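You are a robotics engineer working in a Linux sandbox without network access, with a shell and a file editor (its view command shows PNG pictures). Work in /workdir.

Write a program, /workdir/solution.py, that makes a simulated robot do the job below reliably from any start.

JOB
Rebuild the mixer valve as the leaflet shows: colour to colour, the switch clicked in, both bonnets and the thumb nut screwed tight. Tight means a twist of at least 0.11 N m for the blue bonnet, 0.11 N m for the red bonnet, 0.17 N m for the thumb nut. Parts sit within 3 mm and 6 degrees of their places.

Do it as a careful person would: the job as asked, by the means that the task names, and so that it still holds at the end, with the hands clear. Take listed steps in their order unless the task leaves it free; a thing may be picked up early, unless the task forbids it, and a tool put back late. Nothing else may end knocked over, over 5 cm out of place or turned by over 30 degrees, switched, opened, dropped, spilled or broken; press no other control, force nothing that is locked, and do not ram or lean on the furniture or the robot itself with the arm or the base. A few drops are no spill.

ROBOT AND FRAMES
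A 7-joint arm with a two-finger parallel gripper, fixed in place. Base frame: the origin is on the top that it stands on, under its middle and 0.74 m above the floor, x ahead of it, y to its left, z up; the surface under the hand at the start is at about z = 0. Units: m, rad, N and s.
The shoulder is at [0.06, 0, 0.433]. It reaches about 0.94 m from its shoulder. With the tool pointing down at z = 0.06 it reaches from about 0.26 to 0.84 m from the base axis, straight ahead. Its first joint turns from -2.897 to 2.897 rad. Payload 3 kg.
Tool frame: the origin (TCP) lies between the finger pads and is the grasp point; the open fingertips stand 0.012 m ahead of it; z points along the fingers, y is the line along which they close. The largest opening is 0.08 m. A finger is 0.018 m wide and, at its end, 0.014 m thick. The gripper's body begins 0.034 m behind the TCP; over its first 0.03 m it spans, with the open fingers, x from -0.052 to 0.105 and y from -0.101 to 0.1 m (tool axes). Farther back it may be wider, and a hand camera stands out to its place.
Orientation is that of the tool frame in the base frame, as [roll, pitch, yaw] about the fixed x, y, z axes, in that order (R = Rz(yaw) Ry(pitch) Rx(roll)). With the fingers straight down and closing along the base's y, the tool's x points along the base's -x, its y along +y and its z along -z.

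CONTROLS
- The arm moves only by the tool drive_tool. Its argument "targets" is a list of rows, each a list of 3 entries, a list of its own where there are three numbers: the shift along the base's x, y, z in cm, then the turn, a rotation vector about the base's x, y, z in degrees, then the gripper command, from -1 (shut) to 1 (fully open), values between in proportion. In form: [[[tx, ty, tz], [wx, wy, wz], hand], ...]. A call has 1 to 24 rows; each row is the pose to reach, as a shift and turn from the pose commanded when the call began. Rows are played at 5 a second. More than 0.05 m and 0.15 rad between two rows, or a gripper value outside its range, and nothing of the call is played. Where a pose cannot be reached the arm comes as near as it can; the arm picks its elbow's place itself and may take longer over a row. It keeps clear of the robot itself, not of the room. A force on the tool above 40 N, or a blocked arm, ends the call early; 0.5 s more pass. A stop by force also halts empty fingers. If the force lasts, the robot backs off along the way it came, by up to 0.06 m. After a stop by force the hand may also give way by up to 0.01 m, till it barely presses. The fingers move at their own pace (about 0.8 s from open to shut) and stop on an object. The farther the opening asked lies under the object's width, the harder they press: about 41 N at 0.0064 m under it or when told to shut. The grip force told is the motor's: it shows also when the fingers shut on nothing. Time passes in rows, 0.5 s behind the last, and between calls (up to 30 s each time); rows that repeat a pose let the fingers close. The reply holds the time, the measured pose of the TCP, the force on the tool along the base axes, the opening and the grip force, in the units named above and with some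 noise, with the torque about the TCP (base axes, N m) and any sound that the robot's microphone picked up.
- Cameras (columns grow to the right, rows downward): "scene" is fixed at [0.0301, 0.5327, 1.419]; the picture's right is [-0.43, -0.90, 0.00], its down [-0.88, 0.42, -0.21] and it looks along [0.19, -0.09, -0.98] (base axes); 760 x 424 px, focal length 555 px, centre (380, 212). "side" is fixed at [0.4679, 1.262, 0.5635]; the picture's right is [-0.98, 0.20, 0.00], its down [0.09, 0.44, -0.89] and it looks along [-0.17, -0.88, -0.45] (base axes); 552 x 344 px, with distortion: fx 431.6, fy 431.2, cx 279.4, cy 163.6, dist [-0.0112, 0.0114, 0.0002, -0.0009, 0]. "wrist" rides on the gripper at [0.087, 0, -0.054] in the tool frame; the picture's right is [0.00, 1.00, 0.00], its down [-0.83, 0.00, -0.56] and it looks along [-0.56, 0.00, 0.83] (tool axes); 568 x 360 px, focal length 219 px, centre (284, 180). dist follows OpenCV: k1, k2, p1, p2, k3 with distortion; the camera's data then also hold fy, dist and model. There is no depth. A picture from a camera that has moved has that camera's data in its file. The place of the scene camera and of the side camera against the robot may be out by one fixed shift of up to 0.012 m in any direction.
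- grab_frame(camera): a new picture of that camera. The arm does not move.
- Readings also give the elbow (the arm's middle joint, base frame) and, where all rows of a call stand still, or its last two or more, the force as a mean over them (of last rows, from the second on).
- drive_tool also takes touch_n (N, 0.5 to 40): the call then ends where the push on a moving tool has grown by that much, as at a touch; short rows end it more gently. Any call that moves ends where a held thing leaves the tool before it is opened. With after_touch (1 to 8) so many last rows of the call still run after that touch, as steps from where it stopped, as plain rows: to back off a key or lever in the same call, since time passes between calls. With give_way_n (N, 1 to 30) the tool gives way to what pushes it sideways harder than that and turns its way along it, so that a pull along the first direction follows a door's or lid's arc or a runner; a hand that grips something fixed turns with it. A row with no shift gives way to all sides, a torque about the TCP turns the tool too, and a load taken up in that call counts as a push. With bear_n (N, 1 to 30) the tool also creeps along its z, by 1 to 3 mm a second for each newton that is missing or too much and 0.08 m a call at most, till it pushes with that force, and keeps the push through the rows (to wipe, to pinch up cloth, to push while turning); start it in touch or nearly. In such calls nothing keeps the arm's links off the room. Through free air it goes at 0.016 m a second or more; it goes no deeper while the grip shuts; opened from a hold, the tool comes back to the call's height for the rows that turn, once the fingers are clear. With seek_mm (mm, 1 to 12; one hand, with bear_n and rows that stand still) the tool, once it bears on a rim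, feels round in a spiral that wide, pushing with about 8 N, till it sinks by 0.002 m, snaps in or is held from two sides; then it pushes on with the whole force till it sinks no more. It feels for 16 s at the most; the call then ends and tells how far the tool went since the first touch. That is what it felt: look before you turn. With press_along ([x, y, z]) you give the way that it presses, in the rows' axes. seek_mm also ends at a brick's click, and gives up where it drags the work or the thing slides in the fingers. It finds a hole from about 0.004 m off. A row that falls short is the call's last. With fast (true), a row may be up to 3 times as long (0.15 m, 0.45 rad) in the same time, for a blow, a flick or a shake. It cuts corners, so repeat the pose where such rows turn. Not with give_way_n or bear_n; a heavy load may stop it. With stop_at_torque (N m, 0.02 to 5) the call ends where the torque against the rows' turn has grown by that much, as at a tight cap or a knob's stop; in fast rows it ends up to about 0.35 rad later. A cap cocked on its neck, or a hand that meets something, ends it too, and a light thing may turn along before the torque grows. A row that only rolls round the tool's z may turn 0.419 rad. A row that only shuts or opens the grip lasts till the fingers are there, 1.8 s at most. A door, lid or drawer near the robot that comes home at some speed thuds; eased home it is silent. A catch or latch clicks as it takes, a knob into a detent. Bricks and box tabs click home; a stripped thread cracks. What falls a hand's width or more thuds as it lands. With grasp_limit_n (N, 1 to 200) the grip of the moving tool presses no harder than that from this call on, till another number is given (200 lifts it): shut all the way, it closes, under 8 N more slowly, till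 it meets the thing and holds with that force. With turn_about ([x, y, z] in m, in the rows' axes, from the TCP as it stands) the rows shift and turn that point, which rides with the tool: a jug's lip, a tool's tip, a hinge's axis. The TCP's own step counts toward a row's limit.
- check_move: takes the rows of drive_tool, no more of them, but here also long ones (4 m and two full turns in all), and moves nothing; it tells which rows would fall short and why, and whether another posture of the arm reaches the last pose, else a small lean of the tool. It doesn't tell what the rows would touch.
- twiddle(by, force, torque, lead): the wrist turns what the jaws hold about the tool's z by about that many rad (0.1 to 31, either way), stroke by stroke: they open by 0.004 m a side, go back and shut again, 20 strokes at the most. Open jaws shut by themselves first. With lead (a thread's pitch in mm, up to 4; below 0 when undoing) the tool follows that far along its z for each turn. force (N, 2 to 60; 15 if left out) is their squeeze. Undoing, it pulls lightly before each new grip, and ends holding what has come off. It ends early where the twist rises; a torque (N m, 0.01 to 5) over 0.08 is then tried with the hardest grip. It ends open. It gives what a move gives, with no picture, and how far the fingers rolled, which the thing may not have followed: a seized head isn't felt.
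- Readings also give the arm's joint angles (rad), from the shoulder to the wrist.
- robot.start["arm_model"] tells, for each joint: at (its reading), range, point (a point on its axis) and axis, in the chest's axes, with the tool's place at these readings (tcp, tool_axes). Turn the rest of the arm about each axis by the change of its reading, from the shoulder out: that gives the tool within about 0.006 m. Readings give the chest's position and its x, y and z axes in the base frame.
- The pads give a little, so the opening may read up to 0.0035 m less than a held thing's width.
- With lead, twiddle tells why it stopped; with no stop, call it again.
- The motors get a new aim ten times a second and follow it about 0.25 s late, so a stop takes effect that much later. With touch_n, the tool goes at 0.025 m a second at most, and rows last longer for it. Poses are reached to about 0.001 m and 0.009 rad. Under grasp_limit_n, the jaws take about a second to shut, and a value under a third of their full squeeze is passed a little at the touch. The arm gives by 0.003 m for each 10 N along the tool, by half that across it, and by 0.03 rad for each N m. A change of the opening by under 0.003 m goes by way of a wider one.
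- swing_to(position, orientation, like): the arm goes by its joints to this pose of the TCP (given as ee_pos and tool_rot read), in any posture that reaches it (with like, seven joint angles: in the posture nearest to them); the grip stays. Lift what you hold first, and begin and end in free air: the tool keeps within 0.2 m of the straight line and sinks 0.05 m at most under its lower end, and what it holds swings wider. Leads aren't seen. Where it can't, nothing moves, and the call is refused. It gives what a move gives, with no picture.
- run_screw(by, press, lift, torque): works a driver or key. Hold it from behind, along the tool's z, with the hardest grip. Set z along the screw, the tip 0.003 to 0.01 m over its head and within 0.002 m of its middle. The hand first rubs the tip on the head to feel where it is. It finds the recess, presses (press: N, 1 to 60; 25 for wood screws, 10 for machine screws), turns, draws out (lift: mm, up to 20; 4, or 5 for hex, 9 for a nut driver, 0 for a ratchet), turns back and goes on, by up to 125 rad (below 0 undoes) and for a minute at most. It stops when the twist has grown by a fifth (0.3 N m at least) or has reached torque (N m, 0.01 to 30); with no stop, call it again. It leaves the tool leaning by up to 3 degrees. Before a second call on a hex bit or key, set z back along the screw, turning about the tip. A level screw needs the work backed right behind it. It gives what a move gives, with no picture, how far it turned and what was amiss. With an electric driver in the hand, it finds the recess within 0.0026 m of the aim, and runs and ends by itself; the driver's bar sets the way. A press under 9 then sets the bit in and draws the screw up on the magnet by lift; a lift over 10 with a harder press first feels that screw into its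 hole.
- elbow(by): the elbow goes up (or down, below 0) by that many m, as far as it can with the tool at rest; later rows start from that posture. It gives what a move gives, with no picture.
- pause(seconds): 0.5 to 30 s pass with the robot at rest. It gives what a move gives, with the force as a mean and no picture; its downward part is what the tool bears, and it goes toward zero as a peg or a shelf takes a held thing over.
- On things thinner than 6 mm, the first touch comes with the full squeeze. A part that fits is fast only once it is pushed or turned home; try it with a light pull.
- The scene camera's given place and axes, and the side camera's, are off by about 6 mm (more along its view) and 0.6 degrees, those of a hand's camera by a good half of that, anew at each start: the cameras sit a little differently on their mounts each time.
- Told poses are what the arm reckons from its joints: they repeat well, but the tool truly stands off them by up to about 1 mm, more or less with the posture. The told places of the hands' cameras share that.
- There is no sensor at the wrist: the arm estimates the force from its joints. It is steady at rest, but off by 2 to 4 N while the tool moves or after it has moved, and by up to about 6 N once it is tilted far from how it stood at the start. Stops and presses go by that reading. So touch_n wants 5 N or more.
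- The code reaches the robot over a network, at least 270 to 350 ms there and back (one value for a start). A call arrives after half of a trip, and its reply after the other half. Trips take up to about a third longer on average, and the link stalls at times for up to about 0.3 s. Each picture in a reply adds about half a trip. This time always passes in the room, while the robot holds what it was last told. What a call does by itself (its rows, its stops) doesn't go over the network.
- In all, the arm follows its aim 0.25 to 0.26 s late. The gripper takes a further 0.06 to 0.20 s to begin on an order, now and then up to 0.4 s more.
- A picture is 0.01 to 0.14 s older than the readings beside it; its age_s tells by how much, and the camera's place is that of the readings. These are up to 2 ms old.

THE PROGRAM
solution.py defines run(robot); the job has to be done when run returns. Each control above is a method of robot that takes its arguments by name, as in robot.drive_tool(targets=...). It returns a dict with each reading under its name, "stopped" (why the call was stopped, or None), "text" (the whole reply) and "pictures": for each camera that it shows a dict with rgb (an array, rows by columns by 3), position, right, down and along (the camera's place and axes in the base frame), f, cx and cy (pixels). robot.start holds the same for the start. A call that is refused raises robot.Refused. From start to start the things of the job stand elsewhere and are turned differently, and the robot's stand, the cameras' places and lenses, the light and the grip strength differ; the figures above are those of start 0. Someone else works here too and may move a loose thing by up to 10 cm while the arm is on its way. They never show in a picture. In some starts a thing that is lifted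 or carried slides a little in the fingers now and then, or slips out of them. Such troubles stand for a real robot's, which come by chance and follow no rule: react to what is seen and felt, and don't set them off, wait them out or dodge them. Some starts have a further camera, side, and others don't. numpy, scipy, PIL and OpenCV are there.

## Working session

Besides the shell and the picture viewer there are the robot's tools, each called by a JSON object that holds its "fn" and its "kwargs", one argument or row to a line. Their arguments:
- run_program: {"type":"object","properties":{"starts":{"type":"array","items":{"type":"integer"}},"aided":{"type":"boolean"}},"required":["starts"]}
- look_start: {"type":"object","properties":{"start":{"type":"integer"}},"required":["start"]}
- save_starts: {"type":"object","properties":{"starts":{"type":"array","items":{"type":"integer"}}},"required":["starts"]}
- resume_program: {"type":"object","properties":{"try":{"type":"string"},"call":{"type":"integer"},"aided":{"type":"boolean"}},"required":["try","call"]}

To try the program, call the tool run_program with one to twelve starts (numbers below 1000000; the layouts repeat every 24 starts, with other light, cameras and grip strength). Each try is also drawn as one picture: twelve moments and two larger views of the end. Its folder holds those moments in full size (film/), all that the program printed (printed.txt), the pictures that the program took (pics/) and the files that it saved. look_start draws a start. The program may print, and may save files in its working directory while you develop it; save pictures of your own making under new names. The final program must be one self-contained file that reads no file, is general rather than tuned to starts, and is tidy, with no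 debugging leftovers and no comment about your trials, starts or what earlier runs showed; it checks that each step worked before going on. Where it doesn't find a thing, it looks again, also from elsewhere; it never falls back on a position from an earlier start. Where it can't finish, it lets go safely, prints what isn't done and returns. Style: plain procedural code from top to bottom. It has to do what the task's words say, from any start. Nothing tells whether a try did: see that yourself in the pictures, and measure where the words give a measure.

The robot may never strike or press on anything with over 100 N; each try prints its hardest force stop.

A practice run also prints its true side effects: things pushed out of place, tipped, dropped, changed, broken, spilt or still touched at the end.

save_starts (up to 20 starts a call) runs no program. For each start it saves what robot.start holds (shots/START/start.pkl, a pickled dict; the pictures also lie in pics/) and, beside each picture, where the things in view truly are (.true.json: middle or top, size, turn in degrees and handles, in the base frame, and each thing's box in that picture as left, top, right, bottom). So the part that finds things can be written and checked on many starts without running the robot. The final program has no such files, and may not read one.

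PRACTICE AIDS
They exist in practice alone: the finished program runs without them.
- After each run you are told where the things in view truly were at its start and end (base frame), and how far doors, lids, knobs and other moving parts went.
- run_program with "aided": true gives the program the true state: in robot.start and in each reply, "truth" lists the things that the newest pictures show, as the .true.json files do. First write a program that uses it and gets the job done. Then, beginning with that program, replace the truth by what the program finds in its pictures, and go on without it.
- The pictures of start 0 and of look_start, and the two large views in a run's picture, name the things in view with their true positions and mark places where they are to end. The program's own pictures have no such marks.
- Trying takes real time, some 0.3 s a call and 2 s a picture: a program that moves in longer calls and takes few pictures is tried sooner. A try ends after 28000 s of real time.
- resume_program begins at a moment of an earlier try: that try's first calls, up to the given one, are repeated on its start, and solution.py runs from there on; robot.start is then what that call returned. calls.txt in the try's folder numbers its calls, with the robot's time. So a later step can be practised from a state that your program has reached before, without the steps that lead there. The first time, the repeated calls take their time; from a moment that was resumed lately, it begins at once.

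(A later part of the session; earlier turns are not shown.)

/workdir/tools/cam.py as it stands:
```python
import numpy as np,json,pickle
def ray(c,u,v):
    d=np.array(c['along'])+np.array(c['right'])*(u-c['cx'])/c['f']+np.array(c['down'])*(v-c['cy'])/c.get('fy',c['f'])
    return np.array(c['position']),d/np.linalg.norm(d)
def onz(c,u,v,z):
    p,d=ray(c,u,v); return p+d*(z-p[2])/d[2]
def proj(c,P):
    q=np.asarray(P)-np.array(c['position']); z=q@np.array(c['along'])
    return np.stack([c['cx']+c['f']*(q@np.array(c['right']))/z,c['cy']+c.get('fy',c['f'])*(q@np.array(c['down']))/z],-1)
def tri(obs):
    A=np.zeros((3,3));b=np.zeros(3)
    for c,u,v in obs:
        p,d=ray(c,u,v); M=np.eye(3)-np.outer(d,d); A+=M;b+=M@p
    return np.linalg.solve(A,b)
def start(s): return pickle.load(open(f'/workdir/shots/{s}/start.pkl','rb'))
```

```bash
cd /workdir; cat src/5_survey.py src/6_grasp.py
```

```text
# ---------------------------------------------------------------- finding the parts

def bench_cells(around, half_x, half_y, step):
    """Points of the bench, in a box along the valve's axes, at which a part may stand within reach."""
    grid = np.stack(np.meshgrid(np.arange(-half_x, half_x + 1, step), np.arange(-half_y, half_y + 1, step), [10]), -1)
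    cells = carry(pose(*around[:2], 0, yaw_of(W.valve.pose)), grid.reshape(-1, 3))
    x, y, _ = carry(inverse(W.leaflet.pose), cells).T
    taken = (np.abs(x) < LEAFLET_HALF + 10) & (y > -14)
    for thing in W.stand[:1] + W.fixtures:
        taken |= distance_to(thing.shape, carry(inverse(thing.pose), cells)) < 7
    return cells[~taken & (span(cells) < 900)]


def worth(view, cells):
    """How well a view shows the cells, from 0 to 1."""
    camera = camera_of(view)
    depth = np.maximum(carry(inverse(camera), cells)[:, 2], 1)
    value = np.clip(view.f / depth * 3 - 1.3, 0, 1) * np.clip(unit(camera[:3, 3] - cells)[:, 2] * 5 - 2.4, 0, 1)
    value *= in_picture(view, project(view, cells), 18)
    value[value > 0] *= ~out_of_sight(view, cells[value > 0], W.stand + W.fixtures)
    return value


def survey(cells, times=2.0, distances=(280,), most=10):
    """Take pictures that together show each cell well, so many times over."""
    spots = [cells[0]]
    while (gaps := np.linalg.norm(cells[:, None] - spots, axis=2).min(1)).max() > 105:
        spots.append(cells[gaps.argmax()])
    T = np.array([aim(spot, bearing(spot) + np.pi + turn, lean, distance) for spot in spots + [cells.mean(0)] for distance in distances
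                  for turn in (-1.6, -0.8, 0, 0.8, 1.6, 2.4, 3.2) for lean in (0.1, 0.55)])
    Q, reached = postures(T)
    T, Q = T[reached], Q[reached]
    free = clearance(T, Q, hand_points(W.opening), all_things()) > 25
    free &= T[:, 2, 3] > 80
    T, Q = T[free], Q[free]
    shown = np.array([worth(SimpleNamespace(**{**vars(W.view), "tool": t, "told": t @ MOUNT}), cells) for t in T])
    wanted, chosen = np.full(len(cells), times), []
    while len(T) and len(chosen) < most:
        gain = np.minimum(shown, wanted) @ (0.3 + (wanted > times - 0.5))
        if gain.max() < 0.006 * len(cells) + 0.1:
            break
        chosen.append(gain.argmax())
        wanted = np.maximum(wanted - shown[chosen[-1]], 0)
        shown[np.linalg.norm((T @ MOUNT)[:, :3, 3] - (T[chosen[-1]] @ MOUNT)[:3, 3], axis=1) < 70] *= 0.1
    views = []
    while chosen:
        k = chosen.pop(np.abs((Q[chosen] - W.joints) * [2, 2, 1, 1, 1, 1, 1]).sum(1).argmin())
        try:
            travel(T[k], Q[k])
        except NoWay:
            continue
        views.append(look())
    return views


def busy_places(views, cells, most):
    """The places above the bench at which all the pictures show something, the clearest first."""
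    levels = np.array([cells * [1, 1, 0] + UP * z for z in (8, 17, 29)])
    total, weights = np.zeros(levels.shape[:2]), np.full(levels.shape[:2], 0.15)
    for view in views:
        busy = np.maximum(np.linalg.norm(view.edges, axis=2), np.maximum(colours(view).red, colours(view).blue) * 0.6)
        busy = cv2.GaussianBlur(busy, (0, 0), 4 * view.f / camera_of(view)[2, 3])
        for k, points in enumerate(levels):
            weight = worth(view, points)
            total[k] += weight * np.log(0.01 + sample(busy, project(view, points)[:, None])[:, 0])
            weights[k] += weight
    score = ((total + 0.15 * np.log(0.01)) / weights).max(0)
    places = []
    while len(places) < most and score.max() > np.log(0.15):
        near = np.linalg.norm(cells - cells[score.argmax()], axis=1)
        places.append(cells[score.argmax()] * [1, 1, 0])
        score[near < 20] = -9
    return places


def search(views, shape, poses, shifts, things):
    """Of the poses, each moved by each of the shifts, the one whose outline lies best on the pictures' edges."""
    best = (-1.0, poses[0])
    for T in poses:
        total, count = np.zeros(len(shifts)), 8
        for view in views:
            points, normals = seen_edges(view, shape, T, things, 3.0)
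            if len(points):
                middle = carry(T, points.mean(0))
                moves = (project(view, middle + shifts) - project(view, middle)).astype(np.float32)
                found = sample(view.edges, project(view, points, T).astype(np.float32) + moves[:, None])
                total += found.reshape(len(shifts), -1) @ np.c_[normals[:, 0] ** 2 - normals[:, 1] ** 2, 2 * normals.prod(1)].ravel()
                count += len(points)
        if total.max() / count > best[0]:
            best = (total.max() / count, shifted(T, shifts[total.argmax()]))
    return best


def outline_score(views, shape, T):
    return search(views, shape, [T], np.zeros((1, 3)), W.fixtures)[0]


def disc_of_shifts(radius, step):
    ticks = np.arange(-int(radius / step), int(radius / step) + 1) * step
    grid = np.stack(np.meshgrid(ticks, ticks, [0]), -1).reshape(-1, 3)
    return grid[np.linalg.norm(grid, axis=1) <= radius]


def pixels_at(view, pixels):
    return sample(view.rgb, np.clip(pixels, 0, np.array(view.rgb.shape[1::-1]) - 1)).reshape(-1, 3) + 4


def tint_of(view, shape, T):
    """A shape's red, blue and brightness against the bench's (logs), how hollow its top looks, and how
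    unlike the bench its surroundings are."""
    outline = cv2.convexHull(project(view, skin(shape, 6), T).astype(np.float32))[:, 0]
    inside, around = (pixels_at(view, outline.mean(0) + (outline - outline.mean(0)) * np.linspace(*scales, 6)[:, None, None])
                      for scales in ((0.1, 0.8), (1.5, 2.2)))
    colour, bench, hollow = np.log(inside.mean(0)), np.log(np.median(around, 0)), 0.0
    if is_round(shape) and stands(T):
        _, _, _, _, top, radius, _ = max(shape, key=lambda solid: solid[4])
        middle, rim = (pixels_at(view, project(view, skin([rod(radius * k, top, top)], 1), T)[None]).mean() for k in (0.2, 0.85))
        hollow = np.log(rim / middle)
    return np.r_[colour[[0, 2]] - colour[1] - W.bench_tint, (colour - bench).mean(), hollow,
                 np.linalg.norm(bench[[0, 2]] - bench[1] - W.bench_tint)]


def doubt(views, name, T):
    """How unlike the named part the pictures look at that pose; under SURE it is taken to be there."""
    _, tint, slack, outline = LOOKS[name]
    shape = shape_of(name)
    off = (np.mean([tint_of(view, shape, T) for view in views], 0) - (*tint, 0.03)) / (*slack, 0.05)
    if not stands(T):  # other faces of it are in the light
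        off *= (0.6, 0.6, 0.5, 0, 1)
    return off @ off + (max(outline - outline_score(views, shape, T), 0) / 0.06) ** 2


def settle(views, shape, T, reaches=(2.5, 1.5, 1), rise=0.4):
    """Fit a part that rests on the bench more exactly."""
    def place(x, view=None):
        return pose(*x[:3]) @ T @ motion(np.r_[0, 0, 0, T[2, :3] * x[3] / LEVER])

    x, match = fit(views, shape, place, [3, 3, rise, 10], W.fixtures, reaches)
    return place(x), match


def best_views(views, point, most=4):
    values = np.array([worth(view, (point * [1, 1, 0] + UP * 15)[None])[0] for view in views])
    return [views[k] for k in np.argsort(-values)[:most] if values[k] > 0.1]


def mark_contrast(views, name, T):
    """How much paler (a log) the pictures show a part's pale patch than its dark one."""
    contrasts = []
    for view in views:
        eye, levels = carry(inverse(T), camera_of(view)[:3, 3]), []
        for patch in MARKS.get(name, ()):
            points = skin(patch, 1)
            points = points[~hidden_by(shape_of(name), points, eye) & ~out_of_sight(view, carry(T, points), W.fixtures)]
            if len(points):
                levels.append(np.log(pixels_at(view, project(view, points, T)[None]).mean()))
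        contrasts += [levels[0] - levels[1]] if len(levels) == 2 else []
    return sum(contrasts) / (len(contrasts) + 0.5)


def search_near(views, shape, place, rest):
    """The best score and pose for a shape that rests in a given way near a place."""
    yaws = np.arange(0, 6.2, 0.26) if lies(rest) else [0] if is_round(shape) else np.arange(0, 3.1, 0.26)
    shifts = disc_of_shifts(min(np.abs(carry(rest, skin(shape, 1e4))[:, :2]).max(), 20) + 6, 2)
    return search(views[:3], shape, [pose(*place, yaw) @ rest for yaw in yaws], shifts, [])


def search_fallen(views, name, place):
    """The likeliest pose near a place for a part that may have come to rest on any side."""
    shape = shape_of(name)
    found = [search_near(views, shape, place, rest) for rest in rests_of(shape) if rest[2, 2] > -0.5 or name not in EITHER_END_UP]
    poses = [T for score, T in found if score > 0.75 * max(score for score, _ in found) - 0.01]
    poses = [settle(views, shape, T)[0] for T in poses + [turned_round(shape, T) for T in poses if lies(T)]]
    return max(poses, key=lambda T: outline_score(views, shape, T) + 0.3 * mark_contrast(views, name, T))


def staleness(views, name, T):
    """Added doubt about a lost part at a pose where such an outline was from the start, or where the fingers found nothing."""
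    misses = sum(apart(T, tried) < 35 for tried in W.failed)
    if any(part.name == name and stands(T) and apart(part.pose, T) < 8 for part in W.lost):
        return 4 * misses
    before, now = (outline_score(shown, shape_of(name), T) for shown in (best_views(W.first_views, T[:3, 3]), views))
    return 4 * misses + (7 * max(before, 0) / max(now, 0.1)) ** 2


def identify(views, place, names, fallen):
    """Guesses at what stands near a place, or has fallen there: (doubt, name, pose)."""
    guesses = []
    for name in names:
        T = search_fallen(views, name, place) if fallen else search_near(views, shape_of(name), place, np.eye(4))[1]
        guesses.append((doubt(views, name, T), name, T))
    settled = [(name, settle(views, shape_of(name), T)[0]) for unlike, name, T in sorted(guesses, key=lambda g: g[0])[:3] if unlike < 4 * SURE]
    return [(doubt(views, name, T) + (staleness(views, name, T) if fallen else 0), name, T) for name, T in settled]


def touches(thing, point, margin):
    return distance_to(thing.shape, carry(inverse(thing.pose), [point]))[0] < margin


def find_parts(views, cells, wanted, limit=SURE, fallen=False):
    """Find as many as can be found of the wanted parts (a list of names), and add them to the loose ones."""
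    guesses = []
    for place in busy_places(views, cells, 90):
        known = W.loose + [part for unlike, part in guesses if unlike < SURE / 3 and part.name not in SLIGHT]
        shown = best_views(views, place)
        if shown and not any(touches(part, place + UP * 13, 7) for part in known):
            guesses += [(unlike, make_thing(name, shape_of(name), T)) for unlike, name, T in identify(shown, place, set(wanted), fallen)]
    wanted = list(wanted)
    for unlike, part in sorted(guesses, key=lambda guess: guess[0] + 6 * (guess[1].name in SLIGHT)):
        middle = carry(part.pose, part.hull.mean(0))
        on_valve = distance_to(VALVE, carry(inverse(W.valve.pose) @ part.pose, part.hull)).min() < -0.5
        if unlike < limit and part.name in wanted and not on_valve and not any(touches(other, middle, 8) for other in W.loose):
            wanted.remove(part.name)
            part.unlike = unlike
            W.loose.append(part)
    W.guesses = guesses
    return wanted


def bare(views, cells):
    """Which cells the pictures show as plain bench."""
    green, weights = np.zeros(len(cells)), np.full(len(cells), 0.05)
    for view in views:
        weight = worth(view, cells)
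        green += weight * sample(colours(view).green, project(view, cells * [1, 1, 0])[:, None])[:, 0]
        weights += weight
    return green / weights > 0.5


def find_all_parts(views):
    """Look over the bench for all the parts, again from nearer and farther afield while some are missing."""
    middle = carry(W.valve.pose, [0, -70, 0])
    wanted = [name for name in LOOKS for _ in range(LOOKS[name][0])]
    for half_x, half_y, distance, limit in ((420, 260, 280, SURE / 2), (450, 290, 215, SURE), (560, 380, 250, SURE)):
        views = views + survey(bench_cells(middle, half_x, half_y, 30), distances=(distance,), most=14)
        wanted = find_parts(views, bench_cells(middle, half_x, half_y, 4), wanted, limit)
        dev("survey", len(views), wanted, max((round(p.unlike, 1), p.name) for p in W.loose))
        if not wanted:
            break
    cells = bench_cells(middle, 420, 260, 15)
    covered = cells[~bare(views, cells)]
    beyond = covered[(cdist(covered, covered) < 40).sum(1) > 14]
    inland = (cdist(cells, covered).min(1, initial=99) > 25) & (cdist(cells, beyond).min(1, initial=99) > 85)
    W.first_views, W.bench = views, cells[inland] * [1, 1, 0]
    return wanted


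# ---------------------------------------------------------------- choosing grasps

GAP = 5.0  # room beside each open finger on the way down
HOVER = 65.0
LEANS = (-0.54, 0.88)  # how far the hand can lean either way with its fingertips at the bench


def rate_poses(poses, ways, points, things, part=None, swivels=0.0):
    """Tool poses that are come to from HOVER along their ways, each with its room and ease, the easiest first.

    A part that is to be taken there must pass between the fingers, and have room to come out.
    """
    poses, ways = np.array(poses), np.array(ways)
    Q, reached = postures(poses, swivel=swivels)
    index, room, slack = np.flatnonzero(reached), np.full(len(poses), 12.0), np.full(len(poses), 0.25)
    for distance in (0, 12, 28, 45, HOVER):
        if not len(index):
            return []
        T = poses[index]
        T[:, :3, 3] += ways[index] * distance
        Q[index], reached = postures(T, Q[index])
        gaps = clearance(T, Q[index], points, things, 12.0)
        if part is not None:
            lifted = carry(part.pose, part.hull) + ways[index, None] * distance
            gaps = np.minimum(gaps, room_round(lifted, W.stand + things, enough=12.0) + 8 * (distance < 20))
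            gaps = np.minimum(gaps, 4 * room_round(clouds(T, points), [part], enough=6.0) - 8)
        room[index] = np.minimum(room[index], gaps + distance / 30)
        slack[index] = np.minimum(slack[index], np.abs(Q[index, :, None] - W.joint_range).min((1, 2)))
        index = index[reached][np.argsort(-room[index[reached]])[:160]]
    ease = (np.minimum(room, 8) + 3 * np.minimum(room - 4, 0) + 12 * slack - 3 * np.arccos(np.clip(-poses[:, 2, 2], -1, 1))
            - 0.4 * np.abs(Q - W.joints).max(1) - 2 * np.abs(Q[:, 2]))
    return [SimpleNamespace(index=k, pose=poses[k], way=ways[k], room=room[k], ease=ease[k], joints=Q[k])
            for k in index[np.argsort(-ease[index])]]


def upright_grasps(part):
    """Grasps straight from above, with which a standing part can be fitted."""
    height, width = HOLDS[kind_of(part.name)]
    yaws = np.arange(24) * np.pi / 12 if is_round(part.shape) else (0, np.pi)
    poses = [part.pose @ hand_pose((x, 0, height), yaw) for yaw in yaws for x in ((-11, 11) if part.name == "tile" else (0,))]
    plans = rate_poses(poses, [UP] * len(poses), hand_points(width + 2 * GAP), all_things(but=part), part)
    for plan in plans:
        plan.width, plan.opening, plan.rest = width, width + 2 * GAP, np.eye(4)
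    return [plan for plan in plans if plan.room > 4 and plan.ease > 2]


def footing(part):
    """An upright frame under the middle of a resting part, and the part's size along its axes."""
    hull = carry(part.pose, part.hull)
    along = part.pose[:3, 2 if lies(part.pose) else 0]
    frame = pose(*(hull.min(0) + hull.max(0))[:2] / 2, hull[:, 2].min(), np.arctan2(along[1], along[0]))
    return frame, np.ptp(carry(inverse(frame), hull), axis=0)


def off_the_ground(T, part, up=UP):
    """The tool's pose, raised till the fingertips clear what the part rests on."""
    tips = carry(T, [(-9, 0, 12), (9, 0, 12)])
    return shifted(T, up * max(0, (carry(part.pose, part.hull) @ up).min() + 1.8 - (tips @ up).min()))


def slanted_grip(part, frame, size, by_ends, numbers):
    """A grip on a part for numbers from -1 to 1: the tool's pose, its way out, and how poor a hold it is."""
    side, lean, roll, skew, along, aside, depth, steep = numbers[:8]
    yaw, reach = np.pi * (side > 0) + np.pi / 2 * by_ends + 0.5 * skew ** 3, 0 if by_ends else size[0] / 2 - 5
    if is_round(part.shape) and not lies(part.pose):
        yaw, reach = side * 4, 0
    level = max(min(size[2], HOLDS[kind_of(part.name)][0] + 2) - 7, 11) if stands(part.pose) else size[2] / 2 - 1
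    T = frame @ hand_pose((along * reach, 0, level), yaw, lean) @ motion([0, 0, 0, 0.22 * roll ** 3, 0, 0])
    T = off_the_ground(T @ pose(5 * aside * stands(part.pose), 0, -4 - 4 * depth), part)
    poor = 3 * abs(roll) ** 3 + 3 * abs(skew) ** 3 + 1.5 * aside ** 2 + depth ** 2 + (along * reach / 20) ** 2 + by_ends
    return T, unit(UP * (1 + steep) - T[:3, 2] * (1 - steep)), poor


def slanted_grasps(part):
    """Grasps with which to take a part out of an awkward place, bred from random ones."""
    chance, found = np.random.default_rng(1), []
    frame, size = footing(part)
    width = HOLDS[kind_of(part.name)][1] if stands(part.pose) else size[1]
    kinds = [(False, width, 2 * GAP), (True, size[0], 2 * GAP), (False, width, 4.5 * GAP)]
    for by_ends, across, more in kinds[:1 if is_round(part.shape) and not lies(part.pose) else 3]:
        numbers = chance.uniform(-1, 1, (1200, 9))
        for spread in (0.3, 0.2, 0.1, 0.05, 0) * bool(across < 60):
            poses, ways, poor = zip(*(slanted_grip(part, frame, size, by_ends, row) for row in numbers))
            plans = rate_poses(poses, ways, hand_points(across + more), all_things(but=part), part, numbers[:, 8] ** 3)
            for plan in plans:
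                plan.width, plan.opening, plan.rest = across, across + more, resting(part.shape, part.pose)
                plan.ease -= poor[plan.index]
            plans = sorted(plans, key=lambda plan: -plan.ease)[:20]
            if not plans:
                break
            found += plans
            best = numbers[[plan.index for plan in plans]]
            numbers = np.vstack([best, np.clip(chance.normal(np.repeat(best, 7, 0), spread), -1, 1)])
        if any(plan.room > 5.5 for plan in found):
            break
    return sorted((plan for plan in found if plan.room > 1.5), key=lambda plan: -plan.ease)


def tipping_grasps(part):
    """Leaning grasps across a fallen part's middle; leaning the other way turns it a quarter turn toward upright."""
    (frame, size), choices, found = footing(part), [], []
    count = 12 if is_round(part.shape) and not lies(part.pose) else 4
    for k, lean in itertools.product(range(count), LEANS):
        T = frame @ hand_pose((0, 0, size[2] / 2), 2 * np.pi * k / count, lean) @ pose(0, 0, -9)
        turn = motion([0, 0, 0, *T[:3, 1] * -np.sign(lean) * np.pi / 2])
        if (width := size[1 - k % 2]) < 60:
            choices.append((off_the_ground(off_the_ground(T, part), part, turn[2, :3]), resting(part.shape, turn @ part.pose), width))
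    for T, rest, width in choices:
        if rest[2, 2] > max(other[2, 2] for _, other, _ in choices) - 0.5:
            swivels = np.array([0, -0.3, 0.3, -0.7, 0.7])
            for plan in rate_poses([T] * 5, [unit(UP - 2 * T[:3, 2])] * 5, hand_points(width + 2 * GAP), all_things(but=part), part, swivels)[:1]:
                plan.width, plan.opening, plan.rest = width, width + 2 * GAP, rest
                found.append(plan)
    return sorted((plan for plan in found if plan.room > 3), key=lambda plan: -plan.ease)


def useful_grasps(part):
    """Grasps with which a part can be fitted, or stood up if it has fallen."""
    if stands(part.pose):
        return upright_grasps(part)
    if part.name in EITHER_END_UP and not tipping_grasps(part):
        part.pose = turned_round(part.shape, part.pose)
    return tipping_grasps(part)


def any_grasps(part):
    return useful_grasps(part) or slanted_grasps(part)
```

```bash
cd /workdir; cat src/7_take.py src/8_fit.py src/9_run.py dev/b1.py
```

```text
# ---------------------------------------------------------------- taking and putting down

def without(things, thing):
    return [other for other in things if other is not thing]


def still_there(part, view):
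    """Fit a loose part anew near where it was last seen; False if the picture doesn't show it there."""
    _, T = search([view], part.shape, [part.pose], disc_of_shifts(5, 1), all_things(but=part))
    T, match = settle([view], part.shape, T, rise=0.1)
    unlike = doubt([view], part.name, T)
    dev("  there", part.name, (T - part.pose)[:3, 3].round(2), "match %.2f doubt %.1f" % (match, unlike))
    if unlike > 3 * SURE:
        return False
    part.pose = T
    return True


def squared(part, grip):
    """A part's pose in the tool's frame after the flat pads have shut on it."""
    closing = grip[1, :3]
    keep = (1, 1, 0) if is_round(part.shape) and abs(closing[2]) < 0.7 else np.abs(closing) == np.abs(closing).max()
    grip = motion(np.r_[0, 0, 0, np.cross(grip[:3, :3] @ unit(closing * keep), [0, 1, 0])]) @ grip
    return pose(0, -carry(grip, [0, 0, height_of(part.shape) / 2])[1]) @ grip


def measure_in_hand(view, spread):
    """Fit the held part's pose in the fingers, within the spread of shifts along the tool's axes."""
    def place(x, view):
        return view.tool @ nudge(x, range(3)) @ W.grip

    x, match = fit([view], W.held.shape, place, spread, all_things(), (2.5, 1.5, 1, 1), 0.7)
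    W.grip = nudge(x, range(3)) @ W.grip
    dev("  in hand", x, "match %.2f" % match, "foot", W.grip[:3, 3], "axis", W.grip[:2, 2] * 100)


def lose(part, why):
    W.loose = without(W.loose, part)
    W.lost.append(part)
    raise Trouble(f"the {part.name} {why}")


def approach(plans):
    """Go over a part by the first of the plans that is unlike those that failed, and give that plan."""
    def failures(plan):
        return sum(apart(plan.pose, T) < 10 and np.linalg.norm(turn_between(plan.pose, T)) < 0.4 for T in W.failed)

    for _ in range(4):
        plan = min(plans, key=failures)
        W.failed.append(plan.pose)
        set_fingers(plan.opening)
        try:
            travel(shifted(plan.pose, plan.way * HOVER), plan.joints)
            return plan
        except NoWay as refusal:
            last = refusal
    raise last


def take(part, plans):
    """Shut the fingers on a loose part."""
    plan = approach(plans)
    grip, above = inverse(part.pose) @ plan.pose, look()
    if not still_there(part, above):
        lose(part, "is no longer where it was")
    goal, W.way_out = part.pose @ grip, plan.way * HOVER
    if move(shifted(goal, plan.way * 25), 15, touch_n=12) or move(goal, 5, touch_n=10):
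        lose(part, "is not free for the fingers")
    part.pose, match = settle([above, look()], part.shape, part.pose, (1.5, 1, 1), 0.15)
    dev("  between", (inverse(W.tool) @ part.pose @ grip)[:3, 3].round(2), "z %.2f match %.2f" % (part.pose[2, 3], match))
    set_fingers(0)
    dev("  shut", W.width, W.reply["grip_force"], W.force)
    if not (plan.width - 4 if stands(part.pose) else 3) < W.width < plan.width + 2:
        set_fingers(plan.opening)
        lose(part, "was not between the fingers")
    view = look()
    W.held, W.grip, W.rest = part, squared(part, inverse(view.tool) @ part.pose), plan.rest
    W.taken_at = W.reply["time_s"]  # DEV
    W.loose = without(W.loose, part)
    W.failed.pop()
    measure_in_hand(view, (0.7, 1, 0.1))


def let_go(room=3.0):
    part, W.held = W.held, None
    part.pose = W.tool @ W.grip
    set_fingers(W.width + 1 + 2 * room)
    return part


def free_spots(blocked):
    """Places on the open bench within easy reach and well away from a blocked part, the best first."""
    spots = W.bench[(span(W.bench) > 370) & (span(W.bench) < 680)]
    room = np.minimum(room_round(spots[:, None] + UP * 10, W.loose, enough=60.0) + 45,
                      room_round(spots[:, None] + UP * [[30], [60], [90]], W.stand + W.fixtures, enough=105.0))
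    room += room_round(spots[:, None], [blocked] if blocked else [], enough=150.0)
    return spots[np.argsort(np.linalg.norm(spots - W.tool[:3, 3], axis=1) / 25 - room)]


def landing_pose():
    """The tool's pose that rests the held part over the origin, short by the few degrees that the hand can't lean."""
    level = W.rest @ inverse(W.grip)
    for short in np.arange(0, 0.21, 0.03):
        T = motion([0, 0, 0, *level[:3, 1] * -np.sign(level[2, 0]) * short]) @ level
        T = shifted(T, -UP * carry(T @ W.grip, W.held.hull)[:, 2].min())
        if carry(T, skin(PALM, 1e4))[:, 2].min() > 3:
            break
    return T


def plan_putting_down(blocked):
    """Where and how to put the held part down so that it can be taken up well: the hand's plan and the part's pose."""
    part, landing = W.held, landing_pose()
    for spot in free_spots(blocked)[:120:4]:
        places = np.array([pose(*spot[:2], 0.0, yaw) for yaw in np.arange(16) * np.pi / 8])
        poses = places @ landing
        for plan in rate_poses(poses, unit(3 * UP - poses[:, :3, 2]), hand_points(W.width + 12), all_things())[:5]:
            W.held, part.pose = None, places[plan.index] @ W.rest
            good = plan.room > 3 and useful_grasps(part)
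            W.held = part
            if good:
                return plan, part.pose
    raise Trouble(f"there is no free spot for the {part.name}")


def put_down(blocked=None):
    """Put the held part on a free spot of the bench, by touch."""
    plan, T = plan_putting_down(blocked)
    carry_to(shifted(plan.pose, plan.way * HOVER * 0.6), plan.joints)
    stopped = move(shifted(plan.pose, UP * 14), 15, touch_n=15) or move(shifted(plan.pose, -UP * 1.5), 2, touch_n=10)
    dev("  down", bool(stopped), (W.tool - plan.pose)[:3, 3].round(2), W.force)
    part = let_go(GAP)
    part.pose = T
    W.loose.append(part)
    move(shifted(W.tool, plan.way * HOVER), 15)


def find_again(around):
    """Look for the lost parts near a point, then farther afield; also for neighbours that they may have knocked."""
    for half, distance, times, limit in ((120, 200, 3, SURE / 2), (250, 230, 2, SURE), (600, 260, 2, SURE)):
        views = survey(bench_cells(around, half, half, 25), times, (distance,), 16)
        knocked = [part for part in W.loose if len(shown := best_views(views, part.pose[:3, 3])) > 1
                   and doubt(shown, part.name, part.pose) > 2 * SURE]
        W.loose = [part for part in W.loose if not any(part is other for other in knocked)]
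        W.lost, count = W.lost + knocked, len(W.loose)
        missing = find_parts(views, bench_cells(around, half, half, 4), [part.name for part in W.lost], limit, fallen=True)
        dev("  found", [(p.name, p.pose[:3, 3], p.pose[:3, 2], round(p.unlike, 1)) for p in W.loose[count:]], "knocked", [p.name for p in knocked], "missing", missing, [(round(u, 1), p.name, p.pose[:3, 3].round(), p.pose[:3, 2]) for u, p in sorted(W.guesses, key=lambda g: g[0])[:4]])
        sought, W.lost = W.lost, []
        for part in reversed(sought):
            if part.name in missing:
                missing.remove(part.name)
                (W.loose if any(part is other for other in knocked) else W.lost).append(part)
        if not W.lost:
            return
    raise Trouble(f"the {W.lost[0].name} is not to be found")


def in_the_way(part):
    """The loose parts that keep the hand from a part, the worst first."""
    loose, W.loose = W.loose, []
    plans = any_grasps(part)
    W.loose = loose
    if not plans:
        return []
    hand = np.vstack([carry(shifted(plans[0].pose, plans[0].way * k), hand_points(plans[0].opening)) for k in (0, 20, 40)])
    rooms = [(room_round(hand[None], [other])[0], other) for other in without(loose, part)]
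    return [other for room, other in sorted(rooms, key=lambda pair: pair[0]) if room < 30]


def restage(part):
    """Stand a part up or put it in a better place, or else move a neighbour that is in the way."""
    other, plans = part, any_grasps(part)
    for neighbour in [] if plans else in_the_way(part):
        if plans := any_grasps(neighbour):
            other = neighbour
            break
    if not plans:
        raise Trouble(f"the {part.name} can't be reached")
    dev("restage", other.name, [(round(p.room, 1), round(p.ease, 1), p.joints.round(2), p.pose[:3, 2].round(2), p.rest[:3, 2]) for p in plans[:1]])
    fallen = not stands(other.pose)
    take(other, plans)
    put_down(None if other is part else part)
    if fallen:
        W.loose, W.lost = without(W.loose, other), [other]
        find_again(other.pose[:3, 3])


def fetch(name):
    """End with such a part held for fitting, after standing it up or in a better place if need be."""
    for _ in range(8):
        parts = sorted((part for part in W.loose if part.name == name), key=lambda part: abs(span(part.pose[:3, 3]) - 500))
        if not parts:
            raise Trouble(f"no {name} is to be seen")
        for part in parts:
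            if stands(part.pose) and (plans := upright_grasps(part)):
                return take(part, plans)
        restage(parts[0])
    raise Trouble(f"the {name} can't be taken")


# ---------------------------------------------------------------- fitting

def step_for(name, at, enter, end, rest=None, pitch=0.0, torque=0.0):
    """A part, its place on the valve, and the heights of its foot as it enters, as it ends, and as it is first let go."""
    return SimpleNamespace(name=name, at=at, enter=enter, end=end, rest=end if rest is None else rest, pitch=pitch, torque=torque)


STEPS = ([step_for("switch", SWITCH_SOCKET, 7, 0)]
         + [step_for("sleeve", at, 10.6, 0) for at in NECK.values()]
         + [step_for("piston", at, 30, 0, 22) for at in NECK.values()]
         + [step_for("spring", at, 30, 18, 21) for at in NECK.values()]
         + [step_for(f"{colour} bonnet", at, 36, 3, 10, 2.0, 0.15) for colour, at in NECK.items()]
         + [step_for("core", at, 8, 0) for at in RING.values()]
         + [step_for("tube", at, 30, 8) for at in RING.values()]
         + [step_for(f"{colour} coil", at, 46, 8) for colour, at in RING.items()]
         + [step_for("yoke", (0, 0), 44, 28), step_for("nut", (0, 0), 54, 45, 52, 1.25, 0.21), step_for("tile", TILE_SOCKET, 8, 0)])


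def seats_of(step):
    """The poses in the valve's frame that a part may end in."""
    yaws = np.arange(12) * np.pi / 6 if is_round(shape_of(step.name)) else np.array([0, np.pi]) + np.pi / 2 * (step.name == "switch")
    return [pose(*step.at, step.end, yaw) for yaw in yaws]


def valve_from_here(view, more=()):
    """The valve's pose as this picture shows it, which takes out the arm's error in this posture."""
    def place(x, view=None):
        return W.valve.pose @ nudge(x, (0, 1, 2, 5))

    screens = W.fitted + list(more) + ([make_thing("held", W.held.shape, view.tool @ W.grip)] if W.held else [])
    x, match = fit([view], VALVE_MARKS + VALVE_BLOCK, place, [1, 1, 0.1, 0.3], screens, (3, 2, 1.3, 1), 1.0, VALVE_STUD)
    dev("  valve", x.round(2), "match %.2f" % match)
    return place(x)


def bring_over(step):
    """Carry the held part over its place; gives the pose in the valve's frame that it is to end in."""
    part, seats = W.held, seats_of(step)
    poses = [shifted(W.valve.pose @ seat @ inverse(W.grip), UP * (step.rest - step.end)) for seat in seats]
    W.held = None
    plans = rate_poses(poses, [UP] * len(poses), hand_points(W.width + 7), all_things())
    W.held = part
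    dev("  plans", [(p.index, round(p.room, 1), round(p.ease, 1)) for p in plans[:4]])
    if not plans:
        raise Trouble(f"the arm can't hold the {part.name} over its place")
    hover = shifted(plans[0].pose, UP * (step.enter - step.rest + 16))
    carry_to(hover, postures([hover], plans[0].joints)[0][0])
    return seats[plans[0].index]


def lower(step, seat):
    """Line the held part up by sight and let it down by touch; tells whether it went in."""
    view = look()
    measure_in_hand(view, (0.1, 0.3, 0.7))
    home = shifted(valve_from_here(view) @ seat @ inverse(W.grip), -UP * step.end)
    lowest = step.rest - 6
    if step.rest > step.end and not step.torque:  # the part is let fall into the sleeve, and the fingers stay above that
        lowest = max(lowest, step.enter + 13 - W.grip[2, 3])
    if step.name == "switch":  # a stop by force can pull it out of its catch again
        lowest = 2.5
    W.way_out = UP * HOVER
    move(shifted(home, UP * (step.enter + 4)), 6, touch_n=12)
    for feel in (True, True, False):
        stopped = move(shifted(home, UP * lowest), 1.5, touch_n=10)
        dev("  lower", step.name, bool(stopped), W.tool[:3, :3].T @ (W.tool - home)[:3, 3] * [1, 1, -1], W.force)
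        if feel and (W.tool - home)[2, 3] > max(step.rest, lowest) + 3:
            move(W.aim, rest=3, bear_n=8, seek_mm=4)
            dev("  seek", W.tool[:3, :3].T @ (W.tool - home)[:3, 3] * [1, 1, -1], W.force, W.reply["stopped"])
            home[:2, 3] = W.tool[:2, 3]
        if (W.tool - home)[2, 3] <= max(step.rest, lowest) + 3:
            return True
    move(shifted(home, UP * (step.enter + 16)), 6)
    return False


def click_in():
    """Push the switch on till its catch is heard to take."""
    start = W.aim
    for depth in np.arange(2, 12, 1.0):
        if not W.clicked:
            move(shifted(start, -UP * depth), 1, rest=1)
    dev("  click", W.clicked, (W.aim - start)[2, 3], W.force)
    if not W.clicked:
        raise Trouble("the switch did not click in")


def holds_twist(torque):
    """Give the screwed part a short turn with the full grip; tells whether it resisted with more than that torque."""
    start, opening = W.aim, W.opening
    move(start @ pose(yaw=-0.2))
    set_fingers(0)
    twists = [W.reply["ft_torque"][2]]
    for turn in np.arange(-0.1, 0.31, 0.1):
        if twists[-1] - twists[0] < 2 * torque:
            move(start @ pose(yaw=turn), rest=2)
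            twists.append(W.reply["ft_torque"][2])
    set_fingers(opening)
    twists.append(W.reply["ft_torque"][2])
    dev("  twists", twists)
    return np.mean(twists[1:-1][-3:]) - (twists[0] + twists[-1]) / 2 > torque


def screw_tight(step, axis):
    """Turn what stands between the fingers down its thread till it is tight."""
    top, turned, whole = W.tool[2, 3], 0.0, (step.rest - step.end) / step.pitch * 2 * np.pi
    for turn in [2.5] + [10] * 8:
        stopped = note(W.robot.twiddle(by=turn, force=15, torque=step.torque, lead=step.pitch))
        W.opening, turned = W.width, turned + abs(W.reply["fingers rolled"])
        look()
        dev("  twiddle", bool(stopped), W.tool[:2, 3] - axis, "down %.2f" % (top - W.tool[2, 3]), W.force, W.width, "turned %.1f" % turned, "q7 %.2f" % W.joints[6])
        move(hand_pose((*axis, top - min(turned, 0.9 * whole) * step.pitch / 2 / np.pi), yaw_of(W.tool)))
        if (stopped or turned > 1.2 * whole) and holds_twist(step.torque):
            return
    raise Trouble(f"the {step.name} does not screw tight")


def check_seat(step, part, seat):
    """Look whether a part that was let go sits in its place."""
    view = look()
    part.pose = valve_from_here(view, [make_thing("part", part.shape, W.valve.pose @ seat)]) @ seat

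    def place(x, view=None):
        return part.pose @ nudge(x, range(6))

    x, match = fit([view], part.shape, place, [0.5, 0.5, 2, 3, 3, 1], all_things(), (3, 2, 1.3, 1), 0.7)
    dev("  seat", step.name, x.round(2), "match %.2f" % match)
    part.pose = W.valve.pose @ seat


def fit_part(step):
    fetch(step.name)
    seat = bring_over(step)
    if not any(lower(step, seat) for _ in range(2)):
        raise Trouble(f"the {step.name} does not go in")
    if step.name == "switch":
        click_in()
    if step.torque:
        part, W.held = W.held, None
        screw_tight(step, carry(W.tool @ W.grip, [0, 0, 0])[:2])
    else:
        part = let_go()
    move(shifted(W.tool, UP * 35), 12)
    check_seat(step, part, seat)
    W.fitted.append(part)
    move(shifted(W.tool, UP * 30), 15)


# ---------------------------------------------------------------- the job

def begin(robot):
    W.robot, W.mount_error, W.bias, W.opening, W.held, W.clicked = robot, np.eye(4), np.zeros(3), 80.0, None, False
    W.stand = [make_thing("plate", PLATE, np.eye(4), 2), make_thing("column", COLUMN, np.eye(4), 2)]
    W.fixtures, W.fitted, W.loose, W.lost, W.failed = [], [], [], [], []
    W.way_out = np.zeros(3)
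    learn_arm(robot.start)
    note(robot.start)


def back_off():
    """Put down what the hand still holds, or else open it and lift it clear."""
    if W.held is not None:
        return put_down()
    for _ in range(2):
        set_fingers(max(W.opening, 12))
    move(shifted(W.tool, unit(2 * UP - W.tool[:3, 2]) * 50), 12, touch_n=15)


def persist(action, *arguments):
    """Try something again and again, each time after clearing up what went wrong."""
    for attempt in range(6):
        try:
            if attempt:
                back_off()
            if W.lost:
                find_again(W.lost[0].pose[:3, 3])
            return action(*arguments)
        except Trouble as trouble:
            print(trouble)
            dev("TROUBLE", trouble)
            last = trouble
            if "not to be found" in str(trouble): break  # DEV
    raise last


def clear_round_valve():
    """Move those parts away from the valve that would be out of reach once it is built up."""
    finished = [make_thing(step.name, shape_of(step.name), W.valve.pose @ seats_of(step)[0]) for step in STEPS]
    for part in [part for part in W.loose if touches(W.valve, part.pose[:3, 3] + UP * DECK, 115)]:
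        loose, W.loose, W.fitted = W.loose, [], finished
        boxed_in = not useful_grasps(part)
        W.loose, W.fitted = loose, []
        if boxed_in and part.name != "switch" and (plans := any_grasps(part)):
            dev("clear", part.name)
            take(part, plans)
            put_down()


def run(robot):
    import sys,traceback; sys.path.insert(0,'/workdir/tools')
    from devlib import Rec,checkpoint,resume,truth_of,show_truth
    robot=Rec(robot); more=resume(W,robot)
    try:
        if more is None:
            begin(robot); views=measure_valve(find_valve()); dev('missing',find_all_parts(views)); checkpoint(W,'s',step=-1); more={'step':-1}
        if more['step']<0: persist(clear_round_valve)
        for k in range(max(more['step'],0),18):
            checkpoint(W,str(k),step=k); dev('== STEP',k,STEPS[k].name)
            persist(fit_part,STEPS[k]); show_truth(W,dev,STEPS[k].name)
        dev('END',W.clicked); print('done',W.clicked)
    except Exception:
        dev(traceback.format_exc()); print(traceback.format_exc()[-300:]); checkpoint(W,'x',step=-2)
```

```bash
cd /workdir; cat tools/rec.py tools/devlib.py tools/data.py tools/show.sh tools/stats.py tools/build.sh; grep -rhi "rolled" runs/*/dev.txt runs/*/printed.txt 2>/dev/null | head -5; ls runs | tail -30
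```

```text
import time,pickle
class Rec:
    """dev wrapper: logs calls and truth"""
    def __init__(s,robot):
        s.r=robot; s.start=robot.start; s.Refused=robot.Refused; s.log=[]; s.truth=[robot.start.get('truth')]; s.t0=time.time(); s.n=0; s.verbose=False
    def saw(s,W,reply):
        import numpy as np,os
        os.makedirs('views',exist_ok=True); v=slim(W.view); v.rgb=np.asarray(reply['pictures']['wrist']['rgb'],np.uint8); v.truth=reply.get('truth')
        v.held=W.held and W.held.name; v.grip=getattr(W,'grip',None); v.mount=W.mount_error
        pickle.dump(v,open('views/%03d.pkl'%s.n,'wb'))
    def __getattr__(s,name):
        f=getattr(s.r,name)
        def call(**kw):
            t=time.time(); s.n+=1; r=f(**kw)
            if name=='grab_frame': s.truth.append(r.get('truth'))
            s.log.append((name,kw,{k:v for k,v in r.items() if k!='pictures'},time.time()-t))
            if s.verbose and name!='grab_frame': print('   #%d'%s.n,name,{k:v for k,v in kw.items() if k not in('targets','like','position','orientation')},'|',r.get('stopped'),r.get('contact_force'),r.get('grip_width'))
            return r
        return call
def slim(v):
    import copy,numpy as np
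    v=copy.copy(v); v.rgb=v.rgb.astype(np.float16); v.edges=None; return v
import sys,time,pickle,os,json
import numpy as np
from rec import Rec,slim
np.set_printoptions(precision=2,suppress=True,linewidth=200,legacy='1.25')
def checkpoint(W,tag,**more):
    d={k:v for k,v in vars(W).items() if k not in('robot','guesses','first_views')}; d['view']=slim(W.view); d['reply']={k:v for k,v in W.reply.items() if k!='pictures'}
    if tag=='s': pickle.dump([slim(v) for v in W.first_views],open('first_views.pkl','wb'))
    d['more']=more; d['n']=W.robot.n
    pickle.dump(d,open('ck_%s.pkl'%tag,'wb'))
def resume(W,robot):
    if not os.path.exists('/workdir/tmp/resume.txt'): return None
    d=pickle.load(open(open('/workdir/tmp/resume.txt').read().strip(),'rb'))
    vars(W).update(d); W.first_views=first_views(os.path.dirname(open('/workdir/tmp/resume.txt').read().strip())); W.robot=robot; robot.n=d['n']; return d['more']
def truth_of(robot):
    t=robot.truth[-1]; return t['things'] if isinstance(t,dict) else t or []
def show_truth(W,dev,name):
    inv=np.linalg.inv(W.valve.pose)
    dev('  truth',[((inv@np.r_[np.array(t['centre'])*1000,1])[:3].round(1),t['tilt']) for t in truth_of(W.robot) if name in t['name'] and t['centre'][2]>0.08])
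def first_views(folder):
    sys.path.insert(0,'/workdir'); import solution
    vs=pickle.load(open(folder+'/first_views.pkl','rb'))
    for v in vs: v.rgb=v.rgb.astype(np.float32); v.edges=solution.edge_map(v.rgb,v.grain)
    return vs
import sys,pickle,glob,time; sys.path[:0]=['/workdir','/workdir/tools']
import solution as S
from solution import *
np.set_printoptions(precision=2,suppress=True,linewidth=170)
NAMES={'ceramic sleeve':'sleeve','white piston':'piston','flow spring':'spring','steel core':'core','brass tube':'tube','steel yoke':'yoke','cola tile':'tile','thumb nut':'nut'}
def load(path):
    d=pickle.load(open(path,'rb'))
    class R: start=d['start']
    begin(R); W.mount_error=d['mount']; W.valve=make_thing('valve',VALVE,d['valve'])
    old=S.spot_leaflet; S.spot_leaflet=lambda v:(d['leaflet'],1); place_leaflet([]); S.spot_leaflet=old
    for v in d['cal']+d['views']: v.rgb=v.rgb.astype(np.float32); v.edges=edge_map(v.rgb,v.grain)
    W.view=d['views'][-1]; W.bench_tint=bench_tint(d['cal'][0])
    T={}
    for t in d['truth']:
        for x in (t['things'] if isinstance(t,dict) else t or []):
            T[(NAMES.get(x['name'],x['name']),tuple(np.round(np.array(x['centre'])*1000)))]=x
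    d['true']=[(k[0],np.array(k[1]),np.radians(x['yaw'])) for k,x in T.items()]
    return d
def files(): return sorted(glob.glob('/workdir/runs/*/survey.pkl'),key=lambda p:int(p.split('start')[1].split('/')[0]))
def bgr(v): return np.ascontiguousarray(v.rgb[...,::-1].clip(0,255).astype(np.uint8))
def crop(v,point,half,size=300,draw=()):
    """zoomed crop about a 3d point, half width in mm; draw: (shape,T) edges"""
    c=project(v,point); depth=carry(inverse(camera_of(v)),point)[2]; k=size/2/(half*v.f/depth)
    M=np.array([[k,0,size/2-k*c[0]],[0,k,size/2-k*c[1]]])
    im=cv2.warpAffine(v.rgb[...,::-1],M,(size,size),flags=cv2.INTER_CUBIC)
    im=(255*(im.clip(0,255)/255)**0.7).astype(np.uint8).copy()
    for shape,T in draw:
        p,_=seen_edges(v,shape,T,[],1.5)
        for u in project(v,p,T): cv2.circle(im,tuple(int(round(a)) for a in M@np.r_[u,1]),1,(255,0,255),-1)
    return im
def sheet(ims,n,path='/workdir/tmp/a.png'):
    ims=list(ims)+[ims[0]*0]*(-len(ims)%n); cv2.imwrite(path,np.vstack([np.hstack(ims[i:i+n]) for i in range(0,len(ims),n)]))
def view(run,n):
    v=pickle.load(open(glob.glob('/workdir/runs/%s*/views/%03d.pkl'%(run,n))[0],'rb')); W.mount_error=v.mount
    v.raw=v.rgb; v.rgb=cv2.GaussianBlur(v.rgb.astype(np.float32),(0,0),0.5); v.edges=edge_map(v.rgb,v.grain); return v
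def state(run,tag):
    vars(W).update(pickle.load(open(glob.glob('/workdir/runs/%s*/ck_%s.pkl'%(run,tag))[0],'rb')))
def tip(v,size=300,half=32,draw=()):
    return crop(v,carry(v.tool,[0,0,18]),half,size,draw)
#!/bin/bash
# show.sh run_dir: compact log
grep -v "in hand\|  !\|between\|  carr\|  down" $1/dev.txt | tail -n +${2:-4} | sed -E 's/array\(//g; s/\]\)/]/g; s/, +/,/g; s/\[ +/[/g; s/ +,/,/g; s/ +/ /g; s/(missing \[[^]]*\]).*/\1/; s/(shut [0-9]+\.[0-9]).*/\1/; s/there ([a-z ]*)\[[^]]*\]/there \1/' | cut -c1-${3:-170}
import re,glob,sys,numpy as np,collections
np.set_printoptions(precision=2,suppress=True,linewidth=200)
END={'switch':0,'sleeve':0,'core':0,'tube':8,'coil':8,'yoke':28,'tile':0,'piston':22,'spring':21,'bonnet':10,'nut':52}
def vec(l,k=0): return np.array(re.findall(r'\[([-\d. e+]*)\]',l[l.index(']')+1:])[k].split(),float)
R=collections.defaultdict(list)
for f in sorted(sum((glob.glob('/workdir/runs/%s*/dev.txt'%r) for r in sys.argv[1:]),[])):
    cur={}
    for l in open(f):
        if '  between ' in l: cur={'z':float(re.search(r' z (\S+)',l).group(1)),'lower':[],'seek':[],'hand':[]}
        elif ' in hand ' in l and cur: cur['hand'].append(vec(l,1))
        elif '  valve ' in l and cur and not cur['lower']: cur['valve']=vec(l)
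        elif '  lower ' in l and cur: cur['lower'].append(vec(l))
        elif '  seek ' in l and cur: cur['seek'].append(vec(l))
        elif '  seat ' in l and cur and cur['lower']:
            cur['seat']=vec(l); cur['match']=float(l.split()[-1]); R[l.split('seat ')[1].split(' [')[0].split()[-1]].append(cur); cur={}
for k,L in R.items():
    a=np.array([(c['z'],c['hand'][-1][2]-c['hand'][0][2],c['valve'][2],c['lower'][-1][2]-END[k],c['lower'][-1][2]-END[k]+c['hand'][0][2]*0+c['hand'][-1][2]-c['hand'][0][2]+c['valve'][2]-c['z']) for c in L])
    print('%-7s n=%d seeks %d | z,dslide,valve z,touch,raw touch'%(k,len(L),sum(len(c['seek'])>0 for c in L)),a.mean(0),a.std(0))
    s=np.array([c['seat'] for c in L]); print('     seat',s.mean(0),s.std(0),'match',np.sort([c['match'] for c in L])[[0,len(L)//2]], [c['seek'][0][:2] for c in L if c['seek']])
#!/bin/bash
# build.sh [extra dev file]: join the pieces into solution.py
cd /workdir; cat src/[0-9]*.py "$@" > solution.py; python3 -m py_compile solution.py
[291 490]   twiddle None [-0.97 -0.8   8.13] [ 0.4 -1.2 -0.3] 42.1 1.246 ['fingers rolled: 7.994', 'strokes: 4']
[293 530]   twiddle None [-1.53 -1.15  5.28] [ 0.8 -0.4  0. ] 42.1 0.131 ['fingers rolled: 7.994', 'strokes: 4']
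[295 558]   twiddle the twist at the wrist rose to the torque asked for [-0.96 -0.78  4.03] [ 0.2 -1.7  1. ] 42.8 0.049 ['fingers rolled: 2.513', 'strokes: 4', 'stopped: the twist at the wrist rose to the torque asked for']
[317 621]   twiddle None [0.5  0.56 5.89] [-0.8 -1.  -0.3] 41.9 -0.119 ['fingers rolled: 7.994', 'strokes: 4']
[319 653]   twiddle None [0.41 0.82 3.22] [ 0.3 -0.3  1.1] 41.9 1.401 ['fingers rolled: 7.994', 'strokes: 4']
009_start42
009_start43
009_start44
009_start45
009_start46
009_start47
010_start0
011_start0
012_start0
013_start0
014_start0
015_start0
016_start0
017_start0
018_start0
019_start0
020_start0
021_start1
021_start2
021_start3
021_start4
021_start5
021_start6
022_start2
023_start10
023_start11
023_start12
023_start7
023_start8
023_start9
```

```bash
cd /workdir; cat tmp/t23.py; cat tools/fake.py; df -h . | tail -1; du -sh runs
```

```text
import sys; sys.path.insert(0,'/workdir/tools')
from data import *
import solution
solution.dev=lambda *a:None
state('023_start10','s'); W.held=None
p=make_thing('tube',shape_of('tube'),pose(532,46,0,0)@rests_of(shape_of('tube'))[2])
for k in range(2):
    t=time.time(); g=any_grasps(p); print(p.pose[:3,2],[(round(q.room,1),q.pose[:3,2],q.width) for q in g[:2]],time.time()-t); p.pose=turned_round(p.shape,p.pose)
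# novelty test on the recorded false finds
for run,name,calls,around in (('023_start12','spring',(183,199),(560,200,0)),('023_start9','core',(126,139),(400,200,0)),('023_start9','spring',(375,389),(400,200,0)),('023_start9','core',(140,151),(400,200,0))):
    state(run,'s'); n=pickle.load(open('runs/%s/ck_s.pkl'%run,'rb'))['n']
    ids=sorted(int(f.split('/')[-1][:-4]) for f in glob.glob('runs/%s/views/*.pkl'%run))
    W.first_views=[view(run,i) for i in ids if i<=n]; vs=[view(run,i) for i in ids if calls[0]<=i<=calls[1]]
    W.lost=[]; t=time.time(); find_parts(vs,bench_cells(np.array(around),200,200,4),[name],SURE,True)
    print(run,name,len(vs),[(round(float(u),1),p.pose[:3,3].round()) for u,p in sorted(W.guesses,key=lambda g:g[0])[:5]],time.time()-t)
    middle=carry(W.valve.pose,[0,-70,0]); cells = bench_cells(middle, 420, 260, 15)
    covered = cells[~bare(W.first_views, cells)]; beyond = covered[(cdist(covered, covered) < 40).sum(1) > 14]
    inland = (cdist(cells, covered).min(1, initial=99) > 25) & (cdist(cells, beyond).min(1, initial=99) > 85)
    c=carry(inverse(W.valve.pose),cells[inland]); print('   bench',len(W.bench),inland.sum(),c.min(0),c.max(0),len(beyond))
"""kinematic stand-in for planner tests"""
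import sys,pickle; sys.path[:0]=['/workdir','/workdir/tools']
import solution as S
from solution import *
from cam import start
np.set_printoptions(precision=2,suppress=True,linewidth=170)
LAY=pickle.load(open('/workdir/tmp/layouts.pkl','rb'))
class Fake:
    class Refused(Exception): pass
    def __init__(s,n): s.start=start(n); s.q=np.array(s.start['joint angles']); s.swings=0; s.path=0
    def reply(s):
        T=forward(s.q[None])[0][0]
        return {'ee_pos':T[:3,3]/1000,'tool_rot':Rotation.from_matrix(T[:3,:3]).as_euler('xyz'),'joint angles':s.q,'grip_width':W.opening/1000,'contact_force':[0,0,0],'stopped':None,'text':''}
    def swing_to(s,position,orientation,like):
        s.path+=np.abs(np.array(like)-s.q).max(); s.q=np.array(like); s.swings+=1; return s.reply()
    def grab_frame(s,camera):
        C=forward(s.q[None])[0][0]@MOUNT; p=dict(s.start['pictures']['wrist']); p.update(position=C[:3,3]/1000,right=C[:3,0],down=C[:3,1],along=C[:3,2]); return {'pictures':{'wrist':p}}
def setup(n):
    r=Fake(n); begin(r); T,Lf=LAY[n]; W.valve=make_thing('valve',VALVE,T)
    old=S.spot_leaflet; S.spot_leaflet=lambda v:(Lf,1); place_leaflet([]); S.spot_leaflet=old; look(); return r
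/dev/vda        252G  4.2G   78G   6% /
2.7G	runs
```

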